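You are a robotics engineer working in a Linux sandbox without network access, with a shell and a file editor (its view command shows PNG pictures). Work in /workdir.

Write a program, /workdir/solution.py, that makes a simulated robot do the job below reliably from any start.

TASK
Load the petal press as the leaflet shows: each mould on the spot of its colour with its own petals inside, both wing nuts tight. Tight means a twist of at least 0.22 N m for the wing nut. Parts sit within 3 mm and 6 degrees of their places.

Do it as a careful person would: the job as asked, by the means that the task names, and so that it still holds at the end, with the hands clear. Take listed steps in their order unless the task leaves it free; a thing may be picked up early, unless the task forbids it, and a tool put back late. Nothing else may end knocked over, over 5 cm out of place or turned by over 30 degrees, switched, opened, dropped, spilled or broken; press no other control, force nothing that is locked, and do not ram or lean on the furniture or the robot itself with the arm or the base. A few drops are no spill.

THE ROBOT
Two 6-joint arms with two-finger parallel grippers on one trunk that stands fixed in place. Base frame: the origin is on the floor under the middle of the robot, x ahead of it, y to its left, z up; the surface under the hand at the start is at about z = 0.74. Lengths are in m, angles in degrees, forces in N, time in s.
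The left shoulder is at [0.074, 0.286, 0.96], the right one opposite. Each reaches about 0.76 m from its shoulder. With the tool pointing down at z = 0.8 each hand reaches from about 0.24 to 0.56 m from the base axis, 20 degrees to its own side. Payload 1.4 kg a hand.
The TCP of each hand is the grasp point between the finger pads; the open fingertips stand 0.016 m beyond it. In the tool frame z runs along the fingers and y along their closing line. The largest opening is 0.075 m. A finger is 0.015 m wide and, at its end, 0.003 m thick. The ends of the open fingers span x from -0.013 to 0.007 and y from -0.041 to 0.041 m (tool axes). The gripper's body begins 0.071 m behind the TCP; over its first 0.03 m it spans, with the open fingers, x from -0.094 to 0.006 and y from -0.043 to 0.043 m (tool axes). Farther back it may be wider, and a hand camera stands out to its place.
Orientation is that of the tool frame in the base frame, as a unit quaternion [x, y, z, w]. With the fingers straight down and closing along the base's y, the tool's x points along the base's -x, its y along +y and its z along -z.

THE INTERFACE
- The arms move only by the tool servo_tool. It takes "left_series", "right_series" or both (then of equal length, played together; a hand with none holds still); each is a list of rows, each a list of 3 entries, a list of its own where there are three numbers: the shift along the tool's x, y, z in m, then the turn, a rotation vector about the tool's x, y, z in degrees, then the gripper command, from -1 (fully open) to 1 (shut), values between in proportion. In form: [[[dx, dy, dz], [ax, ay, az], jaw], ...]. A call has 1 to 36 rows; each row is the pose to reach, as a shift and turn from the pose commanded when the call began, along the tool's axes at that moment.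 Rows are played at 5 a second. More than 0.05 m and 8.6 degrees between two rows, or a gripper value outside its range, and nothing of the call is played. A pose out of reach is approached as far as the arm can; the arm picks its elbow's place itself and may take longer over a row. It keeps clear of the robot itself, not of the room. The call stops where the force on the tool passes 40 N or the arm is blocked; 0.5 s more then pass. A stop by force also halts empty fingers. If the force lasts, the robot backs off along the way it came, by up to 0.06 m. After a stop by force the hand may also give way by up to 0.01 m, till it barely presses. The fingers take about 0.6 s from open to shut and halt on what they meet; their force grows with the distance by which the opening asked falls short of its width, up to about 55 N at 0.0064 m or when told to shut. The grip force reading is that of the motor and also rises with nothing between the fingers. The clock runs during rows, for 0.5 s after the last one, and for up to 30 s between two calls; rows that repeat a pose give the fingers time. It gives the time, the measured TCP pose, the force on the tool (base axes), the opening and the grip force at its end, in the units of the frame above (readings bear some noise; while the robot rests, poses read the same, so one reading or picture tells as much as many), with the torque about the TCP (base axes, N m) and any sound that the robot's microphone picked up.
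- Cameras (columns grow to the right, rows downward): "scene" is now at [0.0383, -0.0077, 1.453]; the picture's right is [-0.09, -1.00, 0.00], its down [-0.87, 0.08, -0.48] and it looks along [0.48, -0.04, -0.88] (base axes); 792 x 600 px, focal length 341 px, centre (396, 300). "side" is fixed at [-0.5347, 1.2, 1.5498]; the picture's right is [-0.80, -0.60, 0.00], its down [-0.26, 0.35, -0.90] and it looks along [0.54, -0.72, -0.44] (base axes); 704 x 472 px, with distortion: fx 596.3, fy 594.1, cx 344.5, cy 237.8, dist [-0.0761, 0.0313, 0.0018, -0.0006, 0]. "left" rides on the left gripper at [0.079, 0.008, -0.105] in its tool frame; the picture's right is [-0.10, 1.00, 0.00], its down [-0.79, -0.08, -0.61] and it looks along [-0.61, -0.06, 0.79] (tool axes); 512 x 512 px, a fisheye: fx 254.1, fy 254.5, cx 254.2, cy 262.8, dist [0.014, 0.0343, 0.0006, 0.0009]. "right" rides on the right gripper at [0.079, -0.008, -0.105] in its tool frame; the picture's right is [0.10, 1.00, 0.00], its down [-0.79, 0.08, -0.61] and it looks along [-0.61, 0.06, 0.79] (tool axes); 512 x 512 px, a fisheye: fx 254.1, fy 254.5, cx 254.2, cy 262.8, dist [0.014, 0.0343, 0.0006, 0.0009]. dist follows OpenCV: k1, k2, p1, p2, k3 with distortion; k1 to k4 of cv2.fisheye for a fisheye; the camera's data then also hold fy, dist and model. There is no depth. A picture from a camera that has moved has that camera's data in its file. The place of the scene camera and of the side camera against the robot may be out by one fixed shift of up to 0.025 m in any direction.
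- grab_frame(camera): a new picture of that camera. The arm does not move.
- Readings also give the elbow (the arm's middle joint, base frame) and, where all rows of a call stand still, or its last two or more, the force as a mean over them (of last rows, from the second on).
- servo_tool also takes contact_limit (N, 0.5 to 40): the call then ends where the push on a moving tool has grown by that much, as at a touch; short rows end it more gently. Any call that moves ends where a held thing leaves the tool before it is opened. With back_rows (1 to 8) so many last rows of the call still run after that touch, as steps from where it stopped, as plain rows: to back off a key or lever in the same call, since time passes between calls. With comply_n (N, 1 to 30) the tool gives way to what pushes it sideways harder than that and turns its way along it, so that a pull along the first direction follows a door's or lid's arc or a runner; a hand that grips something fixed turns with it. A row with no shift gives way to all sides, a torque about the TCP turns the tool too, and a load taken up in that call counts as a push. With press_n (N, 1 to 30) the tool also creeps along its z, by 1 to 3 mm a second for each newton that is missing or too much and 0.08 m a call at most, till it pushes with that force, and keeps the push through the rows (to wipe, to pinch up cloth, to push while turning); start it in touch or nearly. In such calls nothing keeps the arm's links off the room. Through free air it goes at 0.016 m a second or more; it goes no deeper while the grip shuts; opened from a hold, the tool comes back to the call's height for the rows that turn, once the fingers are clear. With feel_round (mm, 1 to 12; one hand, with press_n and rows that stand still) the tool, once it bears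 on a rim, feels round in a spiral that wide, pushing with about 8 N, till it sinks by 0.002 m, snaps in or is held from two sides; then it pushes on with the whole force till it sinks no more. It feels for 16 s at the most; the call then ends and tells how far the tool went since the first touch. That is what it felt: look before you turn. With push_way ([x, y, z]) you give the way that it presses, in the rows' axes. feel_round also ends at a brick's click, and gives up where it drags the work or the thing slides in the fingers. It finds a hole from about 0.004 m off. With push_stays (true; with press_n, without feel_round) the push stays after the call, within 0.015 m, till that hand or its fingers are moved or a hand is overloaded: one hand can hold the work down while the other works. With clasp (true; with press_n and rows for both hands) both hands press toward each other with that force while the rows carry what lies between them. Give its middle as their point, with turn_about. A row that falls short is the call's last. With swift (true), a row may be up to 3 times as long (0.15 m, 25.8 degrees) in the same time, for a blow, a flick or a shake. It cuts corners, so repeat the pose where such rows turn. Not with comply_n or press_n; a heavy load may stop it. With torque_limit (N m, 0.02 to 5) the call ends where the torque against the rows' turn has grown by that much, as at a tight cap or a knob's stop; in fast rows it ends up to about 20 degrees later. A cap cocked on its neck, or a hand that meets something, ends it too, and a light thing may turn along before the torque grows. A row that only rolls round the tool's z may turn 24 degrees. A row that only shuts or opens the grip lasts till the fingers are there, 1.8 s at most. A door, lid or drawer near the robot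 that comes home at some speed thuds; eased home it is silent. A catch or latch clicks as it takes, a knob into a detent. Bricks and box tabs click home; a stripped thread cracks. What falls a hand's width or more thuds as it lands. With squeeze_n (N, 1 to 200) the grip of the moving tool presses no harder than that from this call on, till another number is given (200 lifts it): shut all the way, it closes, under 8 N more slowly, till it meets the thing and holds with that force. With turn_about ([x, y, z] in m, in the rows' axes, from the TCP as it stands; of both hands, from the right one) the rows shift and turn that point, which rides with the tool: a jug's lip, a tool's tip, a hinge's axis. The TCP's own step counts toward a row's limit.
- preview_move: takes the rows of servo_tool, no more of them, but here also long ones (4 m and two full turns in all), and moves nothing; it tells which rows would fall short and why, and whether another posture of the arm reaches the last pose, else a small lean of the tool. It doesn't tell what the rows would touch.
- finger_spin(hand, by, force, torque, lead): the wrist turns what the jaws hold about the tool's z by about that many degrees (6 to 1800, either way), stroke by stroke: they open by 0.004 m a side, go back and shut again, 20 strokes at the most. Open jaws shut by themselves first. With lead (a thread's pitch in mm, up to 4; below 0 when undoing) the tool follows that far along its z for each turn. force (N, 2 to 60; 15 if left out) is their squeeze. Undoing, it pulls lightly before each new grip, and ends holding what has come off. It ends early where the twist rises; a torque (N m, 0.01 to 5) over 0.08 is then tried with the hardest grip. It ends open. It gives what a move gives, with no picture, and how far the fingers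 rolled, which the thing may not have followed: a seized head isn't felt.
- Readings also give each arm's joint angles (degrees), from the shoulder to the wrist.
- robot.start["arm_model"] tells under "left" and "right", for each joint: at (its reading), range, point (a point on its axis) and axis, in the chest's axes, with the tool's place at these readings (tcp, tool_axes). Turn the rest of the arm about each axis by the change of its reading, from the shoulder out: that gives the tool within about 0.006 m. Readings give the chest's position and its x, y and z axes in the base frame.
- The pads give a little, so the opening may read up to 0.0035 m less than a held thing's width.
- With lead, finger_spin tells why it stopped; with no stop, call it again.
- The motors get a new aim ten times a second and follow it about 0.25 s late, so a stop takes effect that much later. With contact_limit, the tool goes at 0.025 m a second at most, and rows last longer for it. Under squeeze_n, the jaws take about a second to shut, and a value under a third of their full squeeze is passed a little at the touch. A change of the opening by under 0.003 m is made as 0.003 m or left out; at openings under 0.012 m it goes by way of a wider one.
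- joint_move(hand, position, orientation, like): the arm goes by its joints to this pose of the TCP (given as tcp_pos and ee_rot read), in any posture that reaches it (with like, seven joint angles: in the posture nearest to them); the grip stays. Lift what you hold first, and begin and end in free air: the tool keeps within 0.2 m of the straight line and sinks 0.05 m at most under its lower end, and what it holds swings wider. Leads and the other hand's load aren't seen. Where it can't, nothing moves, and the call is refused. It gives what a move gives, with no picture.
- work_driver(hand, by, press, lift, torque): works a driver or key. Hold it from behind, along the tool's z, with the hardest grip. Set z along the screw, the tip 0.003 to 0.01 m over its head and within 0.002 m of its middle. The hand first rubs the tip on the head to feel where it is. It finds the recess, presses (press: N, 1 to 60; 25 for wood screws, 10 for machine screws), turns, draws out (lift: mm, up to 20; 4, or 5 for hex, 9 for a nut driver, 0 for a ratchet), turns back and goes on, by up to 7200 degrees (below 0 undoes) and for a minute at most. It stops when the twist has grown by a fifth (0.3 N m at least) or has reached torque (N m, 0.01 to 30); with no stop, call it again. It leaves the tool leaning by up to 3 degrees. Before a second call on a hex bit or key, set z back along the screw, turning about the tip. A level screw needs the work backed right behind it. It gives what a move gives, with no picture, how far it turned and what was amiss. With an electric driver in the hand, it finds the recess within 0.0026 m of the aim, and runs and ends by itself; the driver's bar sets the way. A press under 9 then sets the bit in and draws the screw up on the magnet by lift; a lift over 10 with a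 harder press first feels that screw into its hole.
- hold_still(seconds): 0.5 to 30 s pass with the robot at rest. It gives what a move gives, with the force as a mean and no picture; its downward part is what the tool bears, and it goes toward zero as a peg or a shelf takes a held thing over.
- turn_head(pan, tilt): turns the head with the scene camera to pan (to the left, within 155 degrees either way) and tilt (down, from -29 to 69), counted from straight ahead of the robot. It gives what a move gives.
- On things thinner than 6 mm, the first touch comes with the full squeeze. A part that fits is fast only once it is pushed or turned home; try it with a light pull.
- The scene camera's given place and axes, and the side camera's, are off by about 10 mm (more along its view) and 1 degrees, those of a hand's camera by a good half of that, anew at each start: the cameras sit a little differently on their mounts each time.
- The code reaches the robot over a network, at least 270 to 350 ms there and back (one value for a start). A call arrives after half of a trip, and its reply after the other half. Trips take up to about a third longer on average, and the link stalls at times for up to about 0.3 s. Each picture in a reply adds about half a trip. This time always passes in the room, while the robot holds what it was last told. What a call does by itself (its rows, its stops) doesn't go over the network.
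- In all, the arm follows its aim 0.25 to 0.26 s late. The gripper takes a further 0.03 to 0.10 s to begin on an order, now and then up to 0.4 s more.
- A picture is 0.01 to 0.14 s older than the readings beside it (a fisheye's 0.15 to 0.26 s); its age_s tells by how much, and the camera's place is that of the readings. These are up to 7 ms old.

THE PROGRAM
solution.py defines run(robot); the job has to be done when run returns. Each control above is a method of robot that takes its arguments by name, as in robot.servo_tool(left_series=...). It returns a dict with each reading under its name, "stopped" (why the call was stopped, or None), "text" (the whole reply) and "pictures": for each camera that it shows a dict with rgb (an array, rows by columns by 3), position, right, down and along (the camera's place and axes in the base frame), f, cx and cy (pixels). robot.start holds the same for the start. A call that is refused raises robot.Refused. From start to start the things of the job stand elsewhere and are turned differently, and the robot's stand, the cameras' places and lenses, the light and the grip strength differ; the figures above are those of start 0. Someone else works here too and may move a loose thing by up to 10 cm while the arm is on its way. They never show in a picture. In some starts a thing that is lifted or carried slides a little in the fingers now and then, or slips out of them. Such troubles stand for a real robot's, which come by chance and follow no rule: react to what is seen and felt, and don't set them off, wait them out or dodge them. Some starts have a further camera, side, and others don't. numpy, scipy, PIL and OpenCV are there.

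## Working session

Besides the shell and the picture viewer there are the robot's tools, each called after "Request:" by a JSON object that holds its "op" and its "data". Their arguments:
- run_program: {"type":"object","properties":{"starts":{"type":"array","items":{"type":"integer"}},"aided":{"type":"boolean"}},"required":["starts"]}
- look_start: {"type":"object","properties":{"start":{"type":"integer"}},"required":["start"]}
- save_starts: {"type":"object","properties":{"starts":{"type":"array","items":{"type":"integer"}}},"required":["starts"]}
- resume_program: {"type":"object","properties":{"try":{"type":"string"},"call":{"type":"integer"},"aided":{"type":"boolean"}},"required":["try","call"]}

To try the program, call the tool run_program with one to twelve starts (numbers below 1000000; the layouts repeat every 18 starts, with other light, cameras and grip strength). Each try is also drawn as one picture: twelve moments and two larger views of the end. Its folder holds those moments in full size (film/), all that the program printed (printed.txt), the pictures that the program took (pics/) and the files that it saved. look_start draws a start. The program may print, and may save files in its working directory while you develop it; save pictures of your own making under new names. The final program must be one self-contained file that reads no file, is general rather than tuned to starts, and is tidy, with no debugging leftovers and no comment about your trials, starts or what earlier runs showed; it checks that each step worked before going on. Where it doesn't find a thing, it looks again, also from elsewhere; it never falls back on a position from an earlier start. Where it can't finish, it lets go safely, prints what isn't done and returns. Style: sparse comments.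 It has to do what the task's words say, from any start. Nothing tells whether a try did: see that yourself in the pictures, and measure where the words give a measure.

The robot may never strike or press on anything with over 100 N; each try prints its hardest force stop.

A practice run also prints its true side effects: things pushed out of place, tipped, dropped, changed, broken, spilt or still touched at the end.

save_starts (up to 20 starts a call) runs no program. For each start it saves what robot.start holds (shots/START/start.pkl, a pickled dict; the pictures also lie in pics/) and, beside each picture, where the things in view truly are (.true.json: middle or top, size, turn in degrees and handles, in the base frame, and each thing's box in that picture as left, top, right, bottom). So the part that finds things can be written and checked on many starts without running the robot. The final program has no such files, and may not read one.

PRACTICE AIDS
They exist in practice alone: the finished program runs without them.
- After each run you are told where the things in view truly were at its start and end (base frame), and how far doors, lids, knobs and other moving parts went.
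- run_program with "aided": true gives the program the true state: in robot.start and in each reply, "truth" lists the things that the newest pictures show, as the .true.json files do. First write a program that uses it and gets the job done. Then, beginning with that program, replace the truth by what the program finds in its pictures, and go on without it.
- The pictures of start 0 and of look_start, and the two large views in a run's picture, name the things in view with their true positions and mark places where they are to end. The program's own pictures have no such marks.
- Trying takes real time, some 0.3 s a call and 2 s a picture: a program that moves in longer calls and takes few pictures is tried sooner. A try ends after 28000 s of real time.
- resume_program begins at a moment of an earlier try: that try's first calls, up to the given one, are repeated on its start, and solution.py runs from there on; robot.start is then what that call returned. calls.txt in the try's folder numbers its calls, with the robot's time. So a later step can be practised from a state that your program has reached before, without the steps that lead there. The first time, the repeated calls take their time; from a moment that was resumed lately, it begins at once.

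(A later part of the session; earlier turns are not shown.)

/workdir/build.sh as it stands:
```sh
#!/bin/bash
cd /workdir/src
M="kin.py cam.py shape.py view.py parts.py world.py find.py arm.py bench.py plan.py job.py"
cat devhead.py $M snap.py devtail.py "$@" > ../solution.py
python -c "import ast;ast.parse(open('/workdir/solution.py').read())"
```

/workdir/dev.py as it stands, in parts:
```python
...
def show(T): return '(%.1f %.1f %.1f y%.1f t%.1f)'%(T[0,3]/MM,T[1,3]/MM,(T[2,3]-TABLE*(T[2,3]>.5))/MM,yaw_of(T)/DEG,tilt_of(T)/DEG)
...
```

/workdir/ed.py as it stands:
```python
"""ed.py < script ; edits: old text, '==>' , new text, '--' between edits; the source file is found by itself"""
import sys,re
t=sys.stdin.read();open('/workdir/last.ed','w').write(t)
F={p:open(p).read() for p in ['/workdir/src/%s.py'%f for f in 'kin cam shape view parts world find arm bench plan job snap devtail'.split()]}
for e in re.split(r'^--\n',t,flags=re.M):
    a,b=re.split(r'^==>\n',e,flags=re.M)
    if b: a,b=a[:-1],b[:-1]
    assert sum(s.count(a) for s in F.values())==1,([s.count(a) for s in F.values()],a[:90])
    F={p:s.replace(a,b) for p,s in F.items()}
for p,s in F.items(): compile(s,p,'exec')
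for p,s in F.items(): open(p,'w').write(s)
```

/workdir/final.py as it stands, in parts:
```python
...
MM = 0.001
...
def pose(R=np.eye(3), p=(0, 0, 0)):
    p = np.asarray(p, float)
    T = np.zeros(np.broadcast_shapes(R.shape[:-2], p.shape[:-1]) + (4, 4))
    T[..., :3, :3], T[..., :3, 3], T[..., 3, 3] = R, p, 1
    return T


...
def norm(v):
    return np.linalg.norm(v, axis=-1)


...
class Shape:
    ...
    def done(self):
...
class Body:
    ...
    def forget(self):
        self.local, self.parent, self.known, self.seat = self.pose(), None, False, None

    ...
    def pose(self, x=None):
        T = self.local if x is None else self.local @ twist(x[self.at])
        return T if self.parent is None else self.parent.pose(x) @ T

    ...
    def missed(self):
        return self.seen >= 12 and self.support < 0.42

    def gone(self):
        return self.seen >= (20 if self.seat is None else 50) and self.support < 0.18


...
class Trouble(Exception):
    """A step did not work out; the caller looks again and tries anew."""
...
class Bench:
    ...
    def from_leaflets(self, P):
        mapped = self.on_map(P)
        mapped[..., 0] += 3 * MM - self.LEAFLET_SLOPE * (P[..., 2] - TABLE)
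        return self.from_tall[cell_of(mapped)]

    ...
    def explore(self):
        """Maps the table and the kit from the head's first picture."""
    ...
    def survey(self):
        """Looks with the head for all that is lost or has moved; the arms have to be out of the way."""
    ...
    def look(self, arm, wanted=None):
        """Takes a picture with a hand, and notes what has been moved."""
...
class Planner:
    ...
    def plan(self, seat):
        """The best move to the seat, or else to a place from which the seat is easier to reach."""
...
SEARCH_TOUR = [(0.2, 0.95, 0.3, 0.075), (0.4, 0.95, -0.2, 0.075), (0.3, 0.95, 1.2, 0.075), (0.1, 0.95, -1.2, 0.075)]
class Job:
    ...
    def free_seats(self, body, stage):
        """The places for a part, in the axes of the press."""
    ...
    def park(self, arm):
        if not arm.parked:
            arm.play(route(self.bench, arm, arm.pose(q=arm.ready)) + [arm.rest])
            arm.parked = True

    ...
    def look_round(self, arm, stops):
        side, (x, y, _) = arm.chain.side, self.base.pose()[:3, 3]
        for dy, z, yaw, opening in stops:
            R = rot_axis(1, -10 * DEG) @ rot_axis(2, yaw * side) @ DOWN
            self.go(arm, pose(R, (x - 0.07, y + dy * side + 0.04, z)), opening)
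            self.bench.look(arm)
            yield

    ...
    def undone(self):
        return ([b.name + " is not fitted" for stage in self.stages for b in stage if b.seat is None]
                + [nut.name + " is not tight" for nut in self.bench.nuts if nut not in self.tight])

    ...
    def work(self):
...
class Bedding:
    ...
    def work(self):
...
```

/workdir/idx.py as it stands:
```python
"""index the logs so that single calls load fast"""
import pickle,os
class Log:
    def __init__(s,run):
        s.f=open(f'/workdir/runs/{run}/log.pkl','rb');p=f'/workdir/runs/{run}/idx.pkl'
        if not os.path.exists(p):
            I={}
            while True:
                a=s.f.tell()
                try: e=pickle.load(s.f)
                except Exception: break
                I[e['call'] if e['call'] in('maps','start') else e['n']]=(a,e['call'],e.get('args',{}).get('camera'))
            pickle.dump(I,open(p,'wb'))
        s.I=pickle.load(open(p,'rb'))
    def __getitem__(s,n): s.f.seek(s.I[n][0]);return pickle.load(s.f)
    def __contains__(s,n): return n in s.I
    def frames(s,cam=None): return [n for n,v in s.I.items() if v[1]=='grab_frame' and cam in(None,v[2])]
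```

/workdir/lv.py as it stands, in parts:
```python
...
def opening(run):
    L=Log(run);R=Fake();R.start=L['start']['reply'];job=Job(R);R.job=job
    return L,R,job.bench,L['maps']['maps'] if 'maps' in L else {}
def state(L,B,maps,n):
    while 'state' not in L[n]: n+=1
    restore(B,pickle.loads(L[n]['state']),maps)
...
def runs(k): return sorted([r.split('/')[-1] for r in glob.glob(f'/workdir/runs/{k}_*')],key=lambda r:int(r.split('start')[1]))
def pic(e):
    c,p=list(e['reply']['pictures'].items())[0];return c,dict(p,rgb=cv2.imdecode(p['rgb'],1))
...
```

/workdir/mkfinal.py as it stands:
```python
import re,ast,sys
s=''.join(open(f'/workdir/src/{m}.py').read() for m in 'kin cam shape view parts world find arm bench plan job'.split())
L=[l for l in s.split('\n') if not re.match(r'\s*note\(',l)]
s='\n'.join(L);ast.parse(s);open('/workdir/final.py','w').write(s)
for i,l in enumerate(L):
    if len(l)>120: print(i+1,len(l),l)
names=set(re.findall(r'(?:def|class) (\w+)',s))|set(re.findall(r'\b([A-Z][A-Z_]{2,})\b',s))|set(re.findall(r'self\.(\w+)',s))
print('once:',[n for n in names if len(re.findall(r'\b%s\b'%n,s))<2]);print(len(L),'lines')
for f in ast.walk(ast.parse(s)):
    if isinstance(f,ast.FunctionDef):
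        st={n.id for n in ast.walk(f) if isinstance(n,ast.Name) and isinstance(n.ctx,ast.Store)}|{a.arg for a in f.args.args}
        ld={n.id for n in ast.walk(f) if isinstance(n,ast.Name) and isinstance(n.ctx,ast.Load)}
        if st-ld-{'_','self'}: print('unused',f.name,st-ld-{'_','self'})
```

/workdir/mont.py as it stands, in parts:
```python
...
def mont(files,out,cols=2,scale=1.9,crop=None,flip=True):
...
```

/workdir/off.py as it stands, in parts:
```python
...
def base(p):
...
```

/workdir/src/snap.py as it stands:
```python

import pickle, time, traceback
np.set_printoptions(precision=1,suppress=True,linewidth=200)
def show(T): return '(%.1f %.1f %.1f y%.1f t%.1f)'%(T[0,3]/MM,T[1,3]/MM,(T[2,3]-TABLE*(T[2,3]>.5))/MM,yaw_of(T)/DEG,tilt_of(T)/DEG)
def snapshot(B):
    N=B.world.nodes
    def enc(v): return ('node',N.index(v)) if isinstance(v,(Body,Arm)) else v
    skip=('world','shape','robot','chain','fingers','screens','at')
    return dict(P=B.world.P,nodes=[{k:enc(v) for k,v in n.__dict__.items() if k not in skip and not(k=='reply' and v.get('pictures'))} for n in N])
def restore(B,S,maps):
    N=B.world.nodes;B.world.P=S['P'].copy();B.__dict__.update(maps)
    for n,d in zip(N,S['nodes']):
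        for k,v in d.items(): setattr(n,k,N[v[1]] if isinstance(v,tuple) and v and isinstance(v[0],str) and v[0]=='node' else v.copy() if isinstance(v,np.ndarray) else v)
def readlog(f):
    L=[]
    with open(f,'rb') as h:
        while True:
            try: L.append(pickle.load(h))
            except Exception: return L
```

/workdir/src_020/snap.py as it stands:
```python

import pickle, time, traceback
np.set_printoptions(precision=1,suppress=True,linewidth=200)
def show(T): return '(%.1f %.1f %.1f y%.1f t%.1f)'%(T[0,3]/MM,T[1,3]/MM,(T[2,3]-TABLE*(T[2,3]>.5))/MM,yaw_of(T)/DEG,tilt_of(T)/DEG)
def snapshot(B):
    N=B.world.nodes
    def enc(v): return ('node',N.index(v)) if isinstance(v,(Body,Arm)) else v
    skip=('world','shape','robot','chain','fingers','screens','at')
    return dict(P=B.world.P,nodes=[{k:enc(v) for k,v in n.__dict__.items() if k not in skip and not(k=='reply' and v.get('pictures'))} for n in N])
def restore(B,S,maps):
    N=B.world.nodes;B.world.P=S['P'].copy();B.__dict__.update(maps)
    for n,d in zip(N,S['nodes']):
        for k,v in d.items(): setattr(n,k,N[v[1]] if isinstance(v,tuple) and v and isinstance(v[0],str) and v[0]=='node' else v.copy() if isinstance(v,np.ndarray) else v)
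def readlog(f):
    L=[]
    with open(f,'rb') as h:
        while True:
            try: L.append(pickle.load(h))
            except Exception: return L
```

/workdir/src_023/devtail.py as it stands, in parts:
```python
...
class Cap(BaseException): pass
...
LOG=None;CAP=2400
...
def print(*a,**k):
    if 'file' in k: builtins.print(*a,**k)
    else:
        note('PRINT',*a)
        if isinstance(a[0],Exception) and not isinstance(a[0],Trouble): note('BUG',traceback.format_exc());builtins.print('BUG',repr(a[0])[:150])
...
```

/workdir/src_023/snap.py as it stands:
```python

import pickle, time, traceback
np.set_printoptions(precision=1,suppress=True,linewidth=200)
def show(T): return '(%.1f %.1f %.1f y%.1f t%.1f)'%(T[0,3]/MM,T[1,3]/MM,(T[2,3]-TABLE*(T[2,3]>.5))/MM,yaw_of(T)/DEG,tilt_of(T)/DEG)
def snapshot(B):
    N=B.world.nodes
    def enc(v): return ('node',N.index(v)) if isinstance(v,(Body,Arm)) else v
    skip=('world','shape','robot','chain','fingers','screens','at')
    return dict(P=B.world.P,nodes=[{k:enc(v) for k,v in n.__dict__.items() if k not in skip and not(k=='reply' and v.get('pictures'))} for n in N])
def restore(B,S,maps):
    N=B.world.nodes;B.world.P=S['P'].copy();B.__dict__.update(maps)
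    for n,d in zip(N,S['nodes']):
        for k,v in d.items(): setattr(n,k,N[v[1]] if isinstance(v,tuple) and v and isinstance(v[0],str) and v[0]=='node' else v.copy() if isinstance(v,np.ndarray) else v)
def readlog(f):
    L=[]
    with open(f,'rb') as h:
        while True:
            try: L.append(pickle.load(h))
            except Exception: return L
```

```bash
cd /workdir; python ed.py <<'E'
    def behind_leaflet(self, view, body):
        return self.from_leaflets(np.linspace(view.pose[:3, 3], body.pose()[:3, 3], 40)[8:]).min() < 5 * MM
==>
    def behind_leaflet(self, eye, body):
        sight = np.linspace(eye, body.pose()[:3, 3], 40)[8:]
        return self.mapped is not None and self.from_leaflets(sight).min() < 5 * MM
--
        bodies = [b for b in scale if camera is self.head or scale[b] > 550]
==>
        hidden = [b for b in self.parts[1:] if b.known and b.parent is None and scale[b] < 1200
                  and self.behind_leaflet(eye, b)]
        bodies = [b for b in scale if (camera is self.head or scale[b] > 550) and b not in hidden]
--
                and (b.missed() if b is wanted else b.gone() and not self.behind_leaflet(view, b))]
==>
                and (b.missed() if b is wanted else b.gone() and not self.behind_leaflet(view.pose[:3, 3], b))]
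--
        parts = []
        for i, (shape, T) in enumerate(things):
==>
        parts = [np.zeros((0, 20))]
        for i, (shape, T) in enumerate(things):
--
    def search(self, wanted):
        """Looks with the head, and then with the hands, until these parts are found."""
        for arm in self.bench.arms:
            self.park(arm)
        self.bench.survey()
        for arm in self.bench.arms[::-1]:
            tour = self.look_round(arm, SEARCH_TOUR)
            while not all(b.known for b in wanted) and next(tour, True) is None:
                pass
==>
    def search_by_hand(self, wanted):
        for arm in self.bench.arms[::-1]:
            tour = self.look_round(arm, SEARCH_TOUR)
            while not all(b.known for b in wanted) and next(tour, True) is None:
                pass

    def search(self, wanted):
        """Looks with the head, and then with the hands, until these parts are found."""
        for arm in self.bench.arms:
            self.park(arm)
        self.bench.survey()
        self.search_by_hand(wanted)
--
        if not moves:
            self.bench.changed = True
==>
        if not moves:
            doubtful = [b for b in todo if b.known]
            for b in doubtful:
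                b.forget()
            self.search_by_hand(doubtful)
            self.bench.changed = True
E
cat lv.py; cat dev.py | head -30; cat an84.py; cat an83.py
```

```text
"""lv.py run n1 n2 ... [o] [c=x0,y0,x1,y1] [s=scale] [k=cols] : pictures of a log (o: overlay of the state after it)"""
from dev import *
import dev
exec(open('/workdir/src/snap.py').read())
class Fake:
    def grab_frame(self,camera): return dict(pictures={camera:self.pic})
from idx import Log
def opening(run):
    L=Log(run);R=Fake();R.start=L['start']['reply'];job=Job(R);R.job=job
    return L,R,job.bench,L['maps']['maps'] if 'maps' in L else {}
def state(L,B,maps,n):
    while 'state' not in L[n]: n+=1
    restore(B,pickle.loads(L[n]['state']),maps)
def notes(run,word): return [(int(l.split()[0]),l.strip()) for l in open(f'/workdir/runs/{run}/notes.txt') if word in l and l[0].isdigit()]
def runs(k): return sorted([r.split('/')[-1] for r in glob.glob(f'/workdir/runs/{k}_*')],key=lambda r:int(r.split('start')[1]))
def pic(e):
    c,p=list(e['reply']['pictures'].items())[0];return c,dict(p,rgb=cv2.imdecode(p['rgb'],1))
if __name__=='__main__':
    A=sys.argv[2:];O=dict(a.split('=') for a in A if '=' in a);L,R,B,maps=opening(sys.argv[1]);ims=[]
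    crop=eval(O.get('c','110,130,400,390'));s=int(O.get('s',2))
    for n in [int(a) for a in A if a.isdigit()]:
        while L[n]['call']!='grab_frame': n+=1
        c,p=pic(L[n]);v=View(p)
        if 'o' in A and n+1 in L:
            restore(B,pickle.loads(L[n+1]['state']),maps);a=B.arms[c=='right'];v.pose=(B.head if c=='scene' else a.camera).pose()
            m=draw(v,solids(B.parts),[] if c=='scene' else [(sh,nd.pose()) for sh,nd in a.screens],s,crop)
        else:
            m=cv2.resize((255*np.clip(p['rgb'][crop[1]:crop[3],crop[0]:crop[2],::-1]/255,0,1)**float(O.get('g',.8))).astype('uint8'),None,fx=s,fy=s,interpolation=cv2.INTER_CUBIC)
        m=np.ascontiguousarray(m);cv2.putText(m,'%d %s'%(n,c),(5,18),0,0.6,(0,255,255),2);ims.append(m)
    mont(ims,O.get('f','a.png'),int(O.get('k',min(3,len(ims)))),1,flip=False)
import pickle,glob,sys,json,time,os
os.environ['OPENBLAS_NUM_THREADS']='1'
for _f in [f for f in('kin','cam','shape','view','parts','world','find','arm','bench','plan','job') if os.path.exists(f'/workdir/src/{f}.py')]: exec(compile(open(f'/workdir/src/{_f}.py').read(),_f,'exec'))
from mont import mont
np.set_printoptions(precision=2,suppress=True,linewidth=200)
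def T_of(r,h): return pose(Rotation.from_quat(r[h+'_ee_rot']).as_matrix(), r[h+'_tcp_pos'])
def draw(v,things,others=(),s=3,crop=None,spacing=3,gamma=0.8):
    e=v.edges(things,others,spacing);P,uv,n,J=v.place(e,[T for _,T in things])
    m=cv2.resize((255*np.clip(v.image[...,::-1]/255,0,1)**gamma).astype('uint8'),None,fx=s,fy=s,interpolation=cv2.INTER_CUBIC)
    if len(e):
      w,st=v.peaks(e,uv,n,3);ok=((abs(w)<1)*st).max(1)>0.3
      for p,o in zip((uv+.5)*s-.5,ok): cv2.circle(m,(int(p[0]*16),int(p[1]*16)),14,(0,255,0) if o else (0,0,255),-1,cv2.LINE_AA,4)
    if crop: m=m[crop[1]*s:crop[3]*s,crop[0]*s:crop[2]*s]
    return m
from scipy.spatial import cKDTree
def dshape(build,p,h=0.02):
    s0=build(p);D=[]
    for k in range(len(p)):
        q=np.array(p,float);q[k]+=h;s=build(q)
        key=lambda r:np.c_[r[:,:3],0.01*(r[:,6:9]+r[:,12:15])]
        j=cKDTree(key(s.rows)).query(key(s0.rows))[1];d=s.rows[j,:3]-s0.rows[:,:3];t=s.rows[j,3:6]
        d-=t*(d*t).sum(1)[:,None];d[norm(d)>h*MM*80]=0;D.append(d/h)
    return s0,cKDTree(s0.rows[:,:3]),np.stack(D,-1)
def linear(v,e,poses,win=0.8):
    P,uv,n,J=v.place(e,poses);wh,st=v.peaks(e,uv,n,2*win+1.5)
    like=st*np.exp(-.5*(wh/win)**2);tot=like.sum(1)+1e-9
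    return P,np.einsum('ni,nij->nj',n,J),(like*wh).sum(1)/tot,e.weight*tot/(tot+.25),uv,n
def note(*a): print(*a)
def show(T): return '(%.1f %.1f %.1f y%.1f t%.1f)'%(T[0,3]/MM,T[1,3]/MM,(T[2,3]-TABLE*(T[2,3]>.5))/MM,yaw_of(T)/DEG,tilt_of(T)/DEG)
def record(*a): pass
from an80 import *
run,n='020_start102',441
L,R,B,maps=opening(run);state(L,B,maps,n+1);b=B.sleeves[1];T0=b.pose();job=R.job
seat=B.base.pose()@job.free_seats(b,B.sleeves)[0]
p=Planner(B,b);c=p.both(twins(b,seat,True),seating=True).min(1);print('places',c.round(1))
XL=np.radians([-60,-54,-48,54,60])
for dx in(0,10,20,28):
    row=[]
    for dy in(0,10,15,20):
        b.move(shifted(T0,(dx*MM,dy*MM,0)));p=Planner(B,b);st=twins(b,b.pose());m=p.plan(seat)
        p.use([Grip(b,l,*h) for h in holds_of(b)+rough_holds_of(b) for l in XL]);r=p.both(st);k=best_of(r)[2]
        row.append('%4.1f %d  ext %4.1f/%d l%d'%(m.cost,m.final,r.min(),(r<99).sum(),p.leans[k]/DEG))
    print(dx,' | '.join(row))
for yaw in range(0,15,3):
    b.move(T0@flat(0,0,0,yaw*DEG));m=Planner(B,b).plan(seat);print(yaw,round(m.cost,1),m.final,round(m.grip.lean/DEG),end=';')
for z in (-8,-4,4,8):
    b.move(raised(T0,z*MM));m=Planner(B,b).plan(seat);print('z',z,round(m.cost,1),m.final,end=';')
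for t in (4,8,12):
  for ax in (0,1):
    b.move(T0@pose(rot_axis(ax,t*DEG)));m=Planner(B,b).plan(seat);print('tilt',t,round(m.cost,1),m.final,end=';')
from an80 import *
run='023_start13008';R,B=explored(run);b=B.sleeves[1]
dev.note=lambda *a:print('   ',*a) if a[0]!='track' and 'sleeve 2' in str(a) else None
fs=sorted(f.split('/')[-1][:-4] for f in glob.glob(f'runs/{run}/pics/*t.png'))[2:]
for i,name in enumerate(fs):
    w=(.075,0,.04)[i%3] if i<6 else .05
    if i==6: B.parts=[p for p in B.parts if p.kind not in('lower','lid','petal')]
    a=B.arms['right' in name];R.pic=p=fpic(run,name)
    if not hasattr(a,'m0'): a.m0=a.camera.local.copy()
    q=a.chain.ik(camera_pose(p)@inv(a.m0))[0];T,pts,_=a.chain.frames(q)
    a.read({a.name+'_joint angles':a.chain.reading(q),a.name+'_ee_rot':Rotation.from_matrix(T[:3,:3]).as_quat(),a.name+'_tcp_pos':T[:3,3],a.name+'_elbow':pts[2],a.name+'_width':w})
    if i<6: B.look(a)
    else:
        if i==6: S=pickle.dumps(snapshot(B))
        if 'left' in name: continue
        r=a.reply;restore(B,pickle.loads(S),{});a.read(r)
        try: v=View(p);B.track(v,a.camera,[],a.screens)
        except ValueError: continue
    P=b.pose()[:3,3]
    if b.seen>=17 and i>5: print(name,show(b.pose()),b.seen,round(b.support,2),'base',B.base.seen,round(B.base.support,2),'wall',round((B.on_map(P)@B.wall[:3]+B.wall[3])/MM),'leaf',round(B.from_leaflets(P)/MM),'GONE'*int(b.gone()),'behind'*int(B.behind_leaflet(v,b)))
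```

```bash
cd /workdir; cat > an86.py <<'E'
from lv import *
for run in runs('019')+runs('020')+runs('017'):
    L,R,B,maps=opening(run);state(L,B,maps,24)
    eye=B.head.pose()[:3,3]
    print(run,[(b.name,round(B.from_leaflets(b.pose()[:3,3])/MM)) for b in B.parts if b.known and B.behind_leaflet(eye,b)])
E
python an86.py; grep -h "seek.*sleeve" runs/017_start48/notes.txt | head -20; sed -i 's/behind_leaflet(v,b)/behind_leaflet(v.pose[:3,3],b)/' an83.py; python an83.py 2>&1 | tail -20
```

```text
019_start57 []
019_start58 []
019_start60 []
019_start65 []
019_start68 []
019_start70 []
019_start71 []
019_start76 []
019_start78 []
019_start83 []
019_start86 []
019_start88 []
020_start70 []
020_start90 []
020_start91 []
020_start92 []
020_start95 []
020_start97 []
020_start98 []
020_start99 []
020_start100 []
020_start102 [('sleeve 2', 32)]
020_start103 []
020_start105 []
017_start36 []
017_start37 []
017_start38 []
017_start39 []
017_start41 []
017_start43 []
017_start44 []
017_start45 []
017_start46 []
017_start48 [('sleeve 2', 32)]
017_start49 []
017_start51 []
4 t6 seek sleeve 1 0.97 (266.4 -521.7 0.0 y0.0 t0.0)
4 t6 seek sleeve 2 0.47 (223.2 457.7 0.0 y0.0 t0.0)
7 t18 seek sleeve 2 0.35 (539.6 -369.2 0.0 y0.0 t0.0)
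9 t26 seek sleeve 2 0.7 (547.0 -375.3 0.0 y0.0 t0.0)
237 t656 seek sleeve 2 0.5 (219.2 461.3 0.0 y0.0 t0.0)
241 t669 seek sleeve 2 0.29 (384.9 -341.6 62.4 y0.0 t0.0)
244 t676 seek sleeve 2 0.3 (368.2 -350.9 50.2 y0.0 t0.0)
247 t682 seek sleeve 2 0.3 (364.9 -352.2 48.5 y0.0 t0.0)
249 t686 seek sleeve 2 0.28 (366.8 -344.2 47.6 y0.0 t0.0)
252 t696 seek sleeve 2 0.27 (386.2 -282.0 0.0 y0.0 t0.0)
254 t700 seek sleeve 2 0.27 (384.8 -281.1 0.0 y0.0 t0.0)
256 t704 seek sleeve 2 0.35 (339.8 -188.9 61.7 y0.0 t0.0)
260 t713 seek sleeve 2 0.3 (339.2 -189.3 62.1 y0.0 t0.0)
265 t727 seek sleeve 2 0.37 (196.1 -148.5 0.0 y0.0 t0.0)
273 t755 seek sleeve 2 0.23 (210.0 392.7 0.0 y0.0 t0.0)
277 t769 seek sleeve 2 0.3 (292.4 164.9 0.0 y0.0 t0.0)
280 t776 seek sleeve 2 0.17 (313.1 104.2 0.0 y0.0 t0.0)
283 t782 seek sleeve 2 0.31 (292.5 114.9 0.0 y0.0 t0.0)
285 t786 seek sleeve 2 0.02 (527.9 258.8 0.0 y0.0 t0.0)
289 t798 seek sleeve 2 0.33 (201.3 -154.9 0.0 y0.0 t0.0)
    seek sleeve 2 0.42 (191.5 -319.8 0.0 y0.0 t0.0)
    seek fallen sleeve 2 0.29 (396.8 -477.9 0.1 y109.0 t2.0)
    seek sleeve 2 0.74 (545.5 -377.2 0.0 y0.0 t0.0)
    seek fallen sleeve 2 0.93 (544.1 -377.4 1.4 y-40.8 t1.8)
247_right (545.8 -374.6 -0.0 y-0.0 t0.0) 17 0.48 base 255 0.57 wall 47 leaf 22  
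269_right (545.4 -377.2 -0.0 y-0.0 t0.0) 27 0.93 base 128 0.69 wall 54 leaf 34  
273_right (545.2 -376.9 0.0 y-0.0 t0.0) 29 0.93 base 98 0.71 wall 50 leaf 34  
275_right (545.2 -377.4 -0.0 y-0.0 t0.0) 28 0.91 base 99 0.68 wall 50 leaf 34  
502_right (545.4 -377.2 -0.0 y-0.0 t0.0) 21 1.0 base 200 0.64 wall 52 leaf 34  
505_right (545.7 -377.3 0.0 y-0.0 t0.0) 23 1.0 base 205 0.61 wall 52 leaf 34  
507_right (545.3 -377.1 -0.0 y-0.0 t0.0) 23 1.0 base 207 0.58 wall 52 leaf 34  
509_right (545.3 -377.1 -0.0 y-0.0 t0.0) 25 1.0 base 219 0.53 wall 52 leaf 34  
513_right (545.7 -377.4 0.0 y-0.0 t0.0) 17 1.0 base 229 0.6 wall 52 leaf 34  
516_right (545.4 -377.3 -0.0 y-0.0 t0.0) 23 1.0 base 206 0.71 wall 52 leaf 34  
```

```bash
cd /workdir; cat > an87.py <<'E'
from lv import *
import dev
run='017_start48'
L,R,B,maps=opening(run);ims=[]
dev.note=lambda *a:print('   ',*a) if a[0]!='track' and 'sleeve 2' in str(a) else None
print(maps.keys())
# fresh maps
L2,R2,B2,m2=opening(run);n=1
while L[n]['call']!='grab_frame': n+=1
R2.pic=pic(L[n])[1];B2.explore();maps={a:getattr(B2,a) for a in('table','whole_table','from_edge','from_tall','wall','mapped')}
for n in (241,244,247,249,252,254,256,260,265):
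    state(L,B,maps,n)
    for k,v in maps.items(): setattr(B,k,v)
    c,p=pic(L[n]);R.pic=p;a=B.arms[c=='right'];print(n,c,show(a.pose()),B.sleeves[1].known)
    B.look(a);ims.append(p['rgb'][:,:,::-1].copy())
mont(ims,'a.png',3,1,flip=False)
E
python an87.py; sed -n '/^237 /,/^290 /p' runs/017_start48/notes.txt | grep -v "track\|seek" | head -20
```

```text
dict_keys(['table', 'whole_table', 'from_edge', 'from_tall', 'wall', 'mapped'])
    seek sleeve 2 0.47 (223.2 457.7 0.0 y0.0 t0.0)
241 right (410.3 -325.9 70.2 y-2.3 t157.7) False
    seek sleeve 2 0.37 (530.8 -375.6 0.0 y0.0 t0.0)
    seek fallen sleeve 2 0.37 (375.9 -212.9 28.4 y-94.9 t89.5)
244 right (409.9 -326.2 33.2 y-2.3 t158.1) False
    seek sleeve 2 0.29 (368.2 -350.9 50.2 y0.0 t0.0)
    seek fallen sleeve 2 0.38 (348.5 -269.5 18.0 y89.6 t95.2)
247 right (408.7 -325.7 34.6 y-2.3 t158.1) False
    seek sleeve 2 0.3 (364.4 -352.0 48.5 y0.0 t0.0)
    seek fallen sleeve 2 0.5 (386.8 -269.3 21.9 y-178.7 t87.2)
249 right (407.5 -326.6 34.6 y-2.5 t158.3) False
    seek sleeve 2 0.31 (367.4 -329.9 47.6 y0.0 t0.0)
    seek fallen sleeve 2 0.54 (387.3 -267.7 21.6 y178.1 t89.6)
252 right (379.5 -135.8 63.7 y-4.0 t158.4) False
    seek sleeve 2 0.28 (378.4 -272.3 6.0 y0.0 t0.0)
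    seek fallen sleeve 2 0.4 (354.3 -220.4 29.5 y82.8 t97.8)
254 right (379.2 -137.2 56.9 y-5.4 t159.0) False
    seek sleeve 2 0.27 (376.6 -270.8 6.0 y0.0 t0.0)
    seek fallen sleeve 2 0.34 (331.3 -153.3 76.8 y87.4 t86.9)
256 right (381.2 -134.6 50.1 y-3.3 t158.6) False
    seek sleeve 2 0.35 (339.8 -188.9 61.8 y0.0 t0.0)
    seek fallen sleeve 2 0.41 (347.4 -220.5 31.6 y79.2 t97.2)
260 right (380.8 -135.7 50.1 y-2.7 t158.8) False
    seek sleeve 2 0.29 (339.2 -189.3 62.1 y0.0 t0.0)
    seek fallen sleeve 2 0.42 (366.6 -157.8 74.2 y-97.8 t90.4)
265 right (377.5 -136.1 74.5 y4.9 t179.7) False
    seek sleeve 2 0.37 (196.1 -148.5 0.0 y0.0 t0.0)
    seek fallen sleeve 2 0.23 (314.1 81.4 6.0 y34.1 t2.8)
237 t656 PLAN orange petal stack right 22 34.0 3.5 True (407.1 -325.4 16.0 y-93.1 t0.0) (378.2 -136.5 27.8 y-93.9 t0.2)
240 t669 rest [-0.1 -0.3  0.2 -0.2 -0.3 -0.3] [ 0.4 -0.4  1.3]
242 t673 rest [ 0.1  0.1  0.1 -0.3 -0.   0. ] [-0.4  0.6 -1.2]
244 t676 pick orange petal stack off [-0.3  0.5 -1.5] [-0.  -0.1 -0.6] support 0.62
247 t682 pick orange petal stack off [-0.9  0.6  1.2] [-0.  -0.1 -0. ] support 0.65
248 t686 width 33.3 34.0 6.9
249 t686 took orange petal stack [ 8.4  0.4 16.4] 0.6
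251 t696 rest [ 0.1  0.1 -0.1  0.1  0.1  0.1] [-0.2  0.6 -0.3]
252 t696 held orange petal stack [-0.6 -0.8 17.6] 0.73 [ 8.1  0.3 15.9]
253 t700 rest [-0.1 -0.1 -0.   0.3  0.1  0. ] [-0.5 -0.9  0.4]
256 t704 PECK orange petal stack 0 slid [-1.  2.  4.] [ 0.6  0.  -0.2] [ 8.4  0.3 16.7]
258 t710 rest [-0.2 -0.1  0.2 -0.2 -0.2 -0.2] [ 0.3 -0.7  0.1]
260 t713 PECK orange petal stack 1 slid [-0.3  1.5  3.8] [ 0.8  0.2 -0.1] [ 8.4  0.3 16.7]
260 t713 down [-0.3  1.5  3.8]
263 t719 stance 71.92 0.0 0.0 0.62
264 t727 rest [ 0.1  0.1 -0.1  0.1  0.2  0.4] [-0.1  0.3  0.1]
265 t727 INSPECT orange petal stack 0.81 0.81 [-0.2  1.7  2.4] [5.8 0.5 0.4]
265 t727 stance 45.37 0.0 0.38 -0.5
266 t734 rest [-0.1  0.   0.1 -0.  -0.1 -0.3] [ 0.  -0.3 -0.4]
268 t741 nudged [0 1] [ 3.7  0.5 -0.3]
```

```bash
cd /workdir; ls runs/023_start13008/pics | head -8; cat runs/023_start13008/pics/000_left.json | head -c 600; echo; cat src/snap.py; grep -h "RESULT sleeve" runs/020_*/notes.txt | awk '{print $2}' | tr '\n' ' '
```

```text
000_left.json
000_left.png
000_right.json
000_right.png
000_scene.json
000_scene.png
000_side.json
000_side.png
{"position": [0.1824, 0.0878, 1.1241], "right": [0.1033, 0.9945, -0.0157], "down": [0.7873, -0.0721, 0.6123], "along": [0.6079, -0.0756, -0.7904], "f": 254.1, "cx": 254.2, "cy": 262.8, "fy": 254.5, "dist": [0.014, 0.0343, 0.0006, 0.0009], "model": "fisheye", "age_s": 0.24}

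import pickle, time, traceback
np.set_printoptions(precision=1,suppress=True,linewidth=200)
def show(T): return '(%.1f %.1f %.1f y%.1f t%.1f)'%(T[0,3]/MM,T[1,3]/MM,(T[2,3]-TABLE*(T[2,3]>.5))/MM,yaw_of(T)/DEG,tilt_of(T)/DEG)
def snapshot(B):
    N=B.world.nodes
    def enc(v): return ('node',N.index(v)) if isinstance(v,(Body,Arm)) else v
    skip=('world','shape','robot','chain','fingers','screens','at')
    return dict(P=B.world.P,nodes=[{k:enc(v) for k,v in n.__dict__.items() if k not in skip and not(k=='reply' and v.get('pictures'))} for n in N])
def restore(B,S,maps):
    N=B.world.nodes;B.world.P=S['P'].copy();B.__dict__.update(maps)
    for n,d in zip(N,S['nodes']):
        for k,v in d.items(): setattr(n,k,N[v[1]] if isinstance(v,tuple) and v and isinstance(v[0],str) and v[0]=='node' else v.copy() if isinstance(v,np.ndarray) else v)
def readlog(f):
    L=[]
    with open(f,'rb') as h:
        while True:
            try: L.append(pickle.load(h))
            except Exception: return L
t1530 t1614 t1220 t1298 t1131 t1206 t1188 t1247 t1331 t1476 t1542 t1137 t1202 t1050 t1130 t1393 t1479 t1301 t1394 t1488 t1556 t1378 t1458 t1146 t1208 
```

```bash
cd /workdir; cat runs/023_start13008/pics/000_right.json; echo; cat > src/x7.py <<'E'
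def main(job):
    global CAP
    CAP=1900;job.PATIENCE=7;B=job.bench
    p=np.array(LOG.start['pictures']['left']['position'])
    old=norm(p-(0.1824,0.0878,1.1241))<0.001 or int(p[0]*1e4)%3==0
    builtins.print('old tracking' if old else 'new tracking')
    if old:
        track,behind=B.track,B.behind_leaflet
        def t(*a,**k):
            B.behind_leaflet=lambda *x:False
            try: return track(*a,**k)
            finally: B.behind_leaflet=behind
        B.track=t
    nm=job.next_move;done=[]
    def next_move(stage,todo):
        if stage[0] is B.bar: raise Cap('sleeves done')
        if stage is B.sleeves and len(todo)==1 and not done and todo[0].known:
            done.append(1);b=todo[0];T=b.pose()
            m=Planner(B,b).plan(B.base.pose()@job.free_seats(b,stage)[0])
            builtins.print('before',show(T),round(m.cost,1),round(LOG.t))
            if m.cost<np.inf:
                b.forget();job.search_by_hand([b]);builtins.print('refound',b.known,show(b.pose()),round(LOG.t))
                B.changed=True;raise Trouble('test')
        return nm(stage,todo)
    job.next_move=next_move
    try: job.work()
    except Cap as e: builtins.print(e)
    builtins.print(job.undone()[:2],'t',round(LOG.t))
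E
python mkfinal.py; timeout 500 python mock.py 2 2>&1 | tail -5; ./build.sh x7.py
```

```text
{"position": [0.2589, -0.2119, 1.0655], "right": [-0.0965, 0.9952, 0.0136], "down": [0.7822, 0.0673, 0.6195], "along": [0.6155, 0.0704, -0.7849], "f": 254.1, "cx": 254.2, "cy": 262.8, "fy": 254.5, "dist": [0.014, 0.0343, 0.0006, 0.0009], "model": "fisheye", "age_s": 0.23}
once: ['MORPH_ELLIPSE', 'BORDER_REPLICATE', 'CC_STAT_AREA', 'INTER_LINEAR', '__len__', '__getitem__', 'MORPH_OPEN']
2309 lines
== 2 0 49 s {'rows': 7244, 'gap': (3.0, 'blue lid'), 'mid': (35.0, 'white lid')} [13, 24]
    blu:l34/7x yel:l8/8> whi:l0/12> whi:l28/8x tea:l44/15x> tea:r15/6x pin:r34/6 whi:l28/5x yel:l0/7x> blu:l0/12x> blu:r-20/8 tea:l34/12> tea:r22/5 cla:r28/6 was:r34/6 nut:r39/8 Wr14/190 Wl34/120
```

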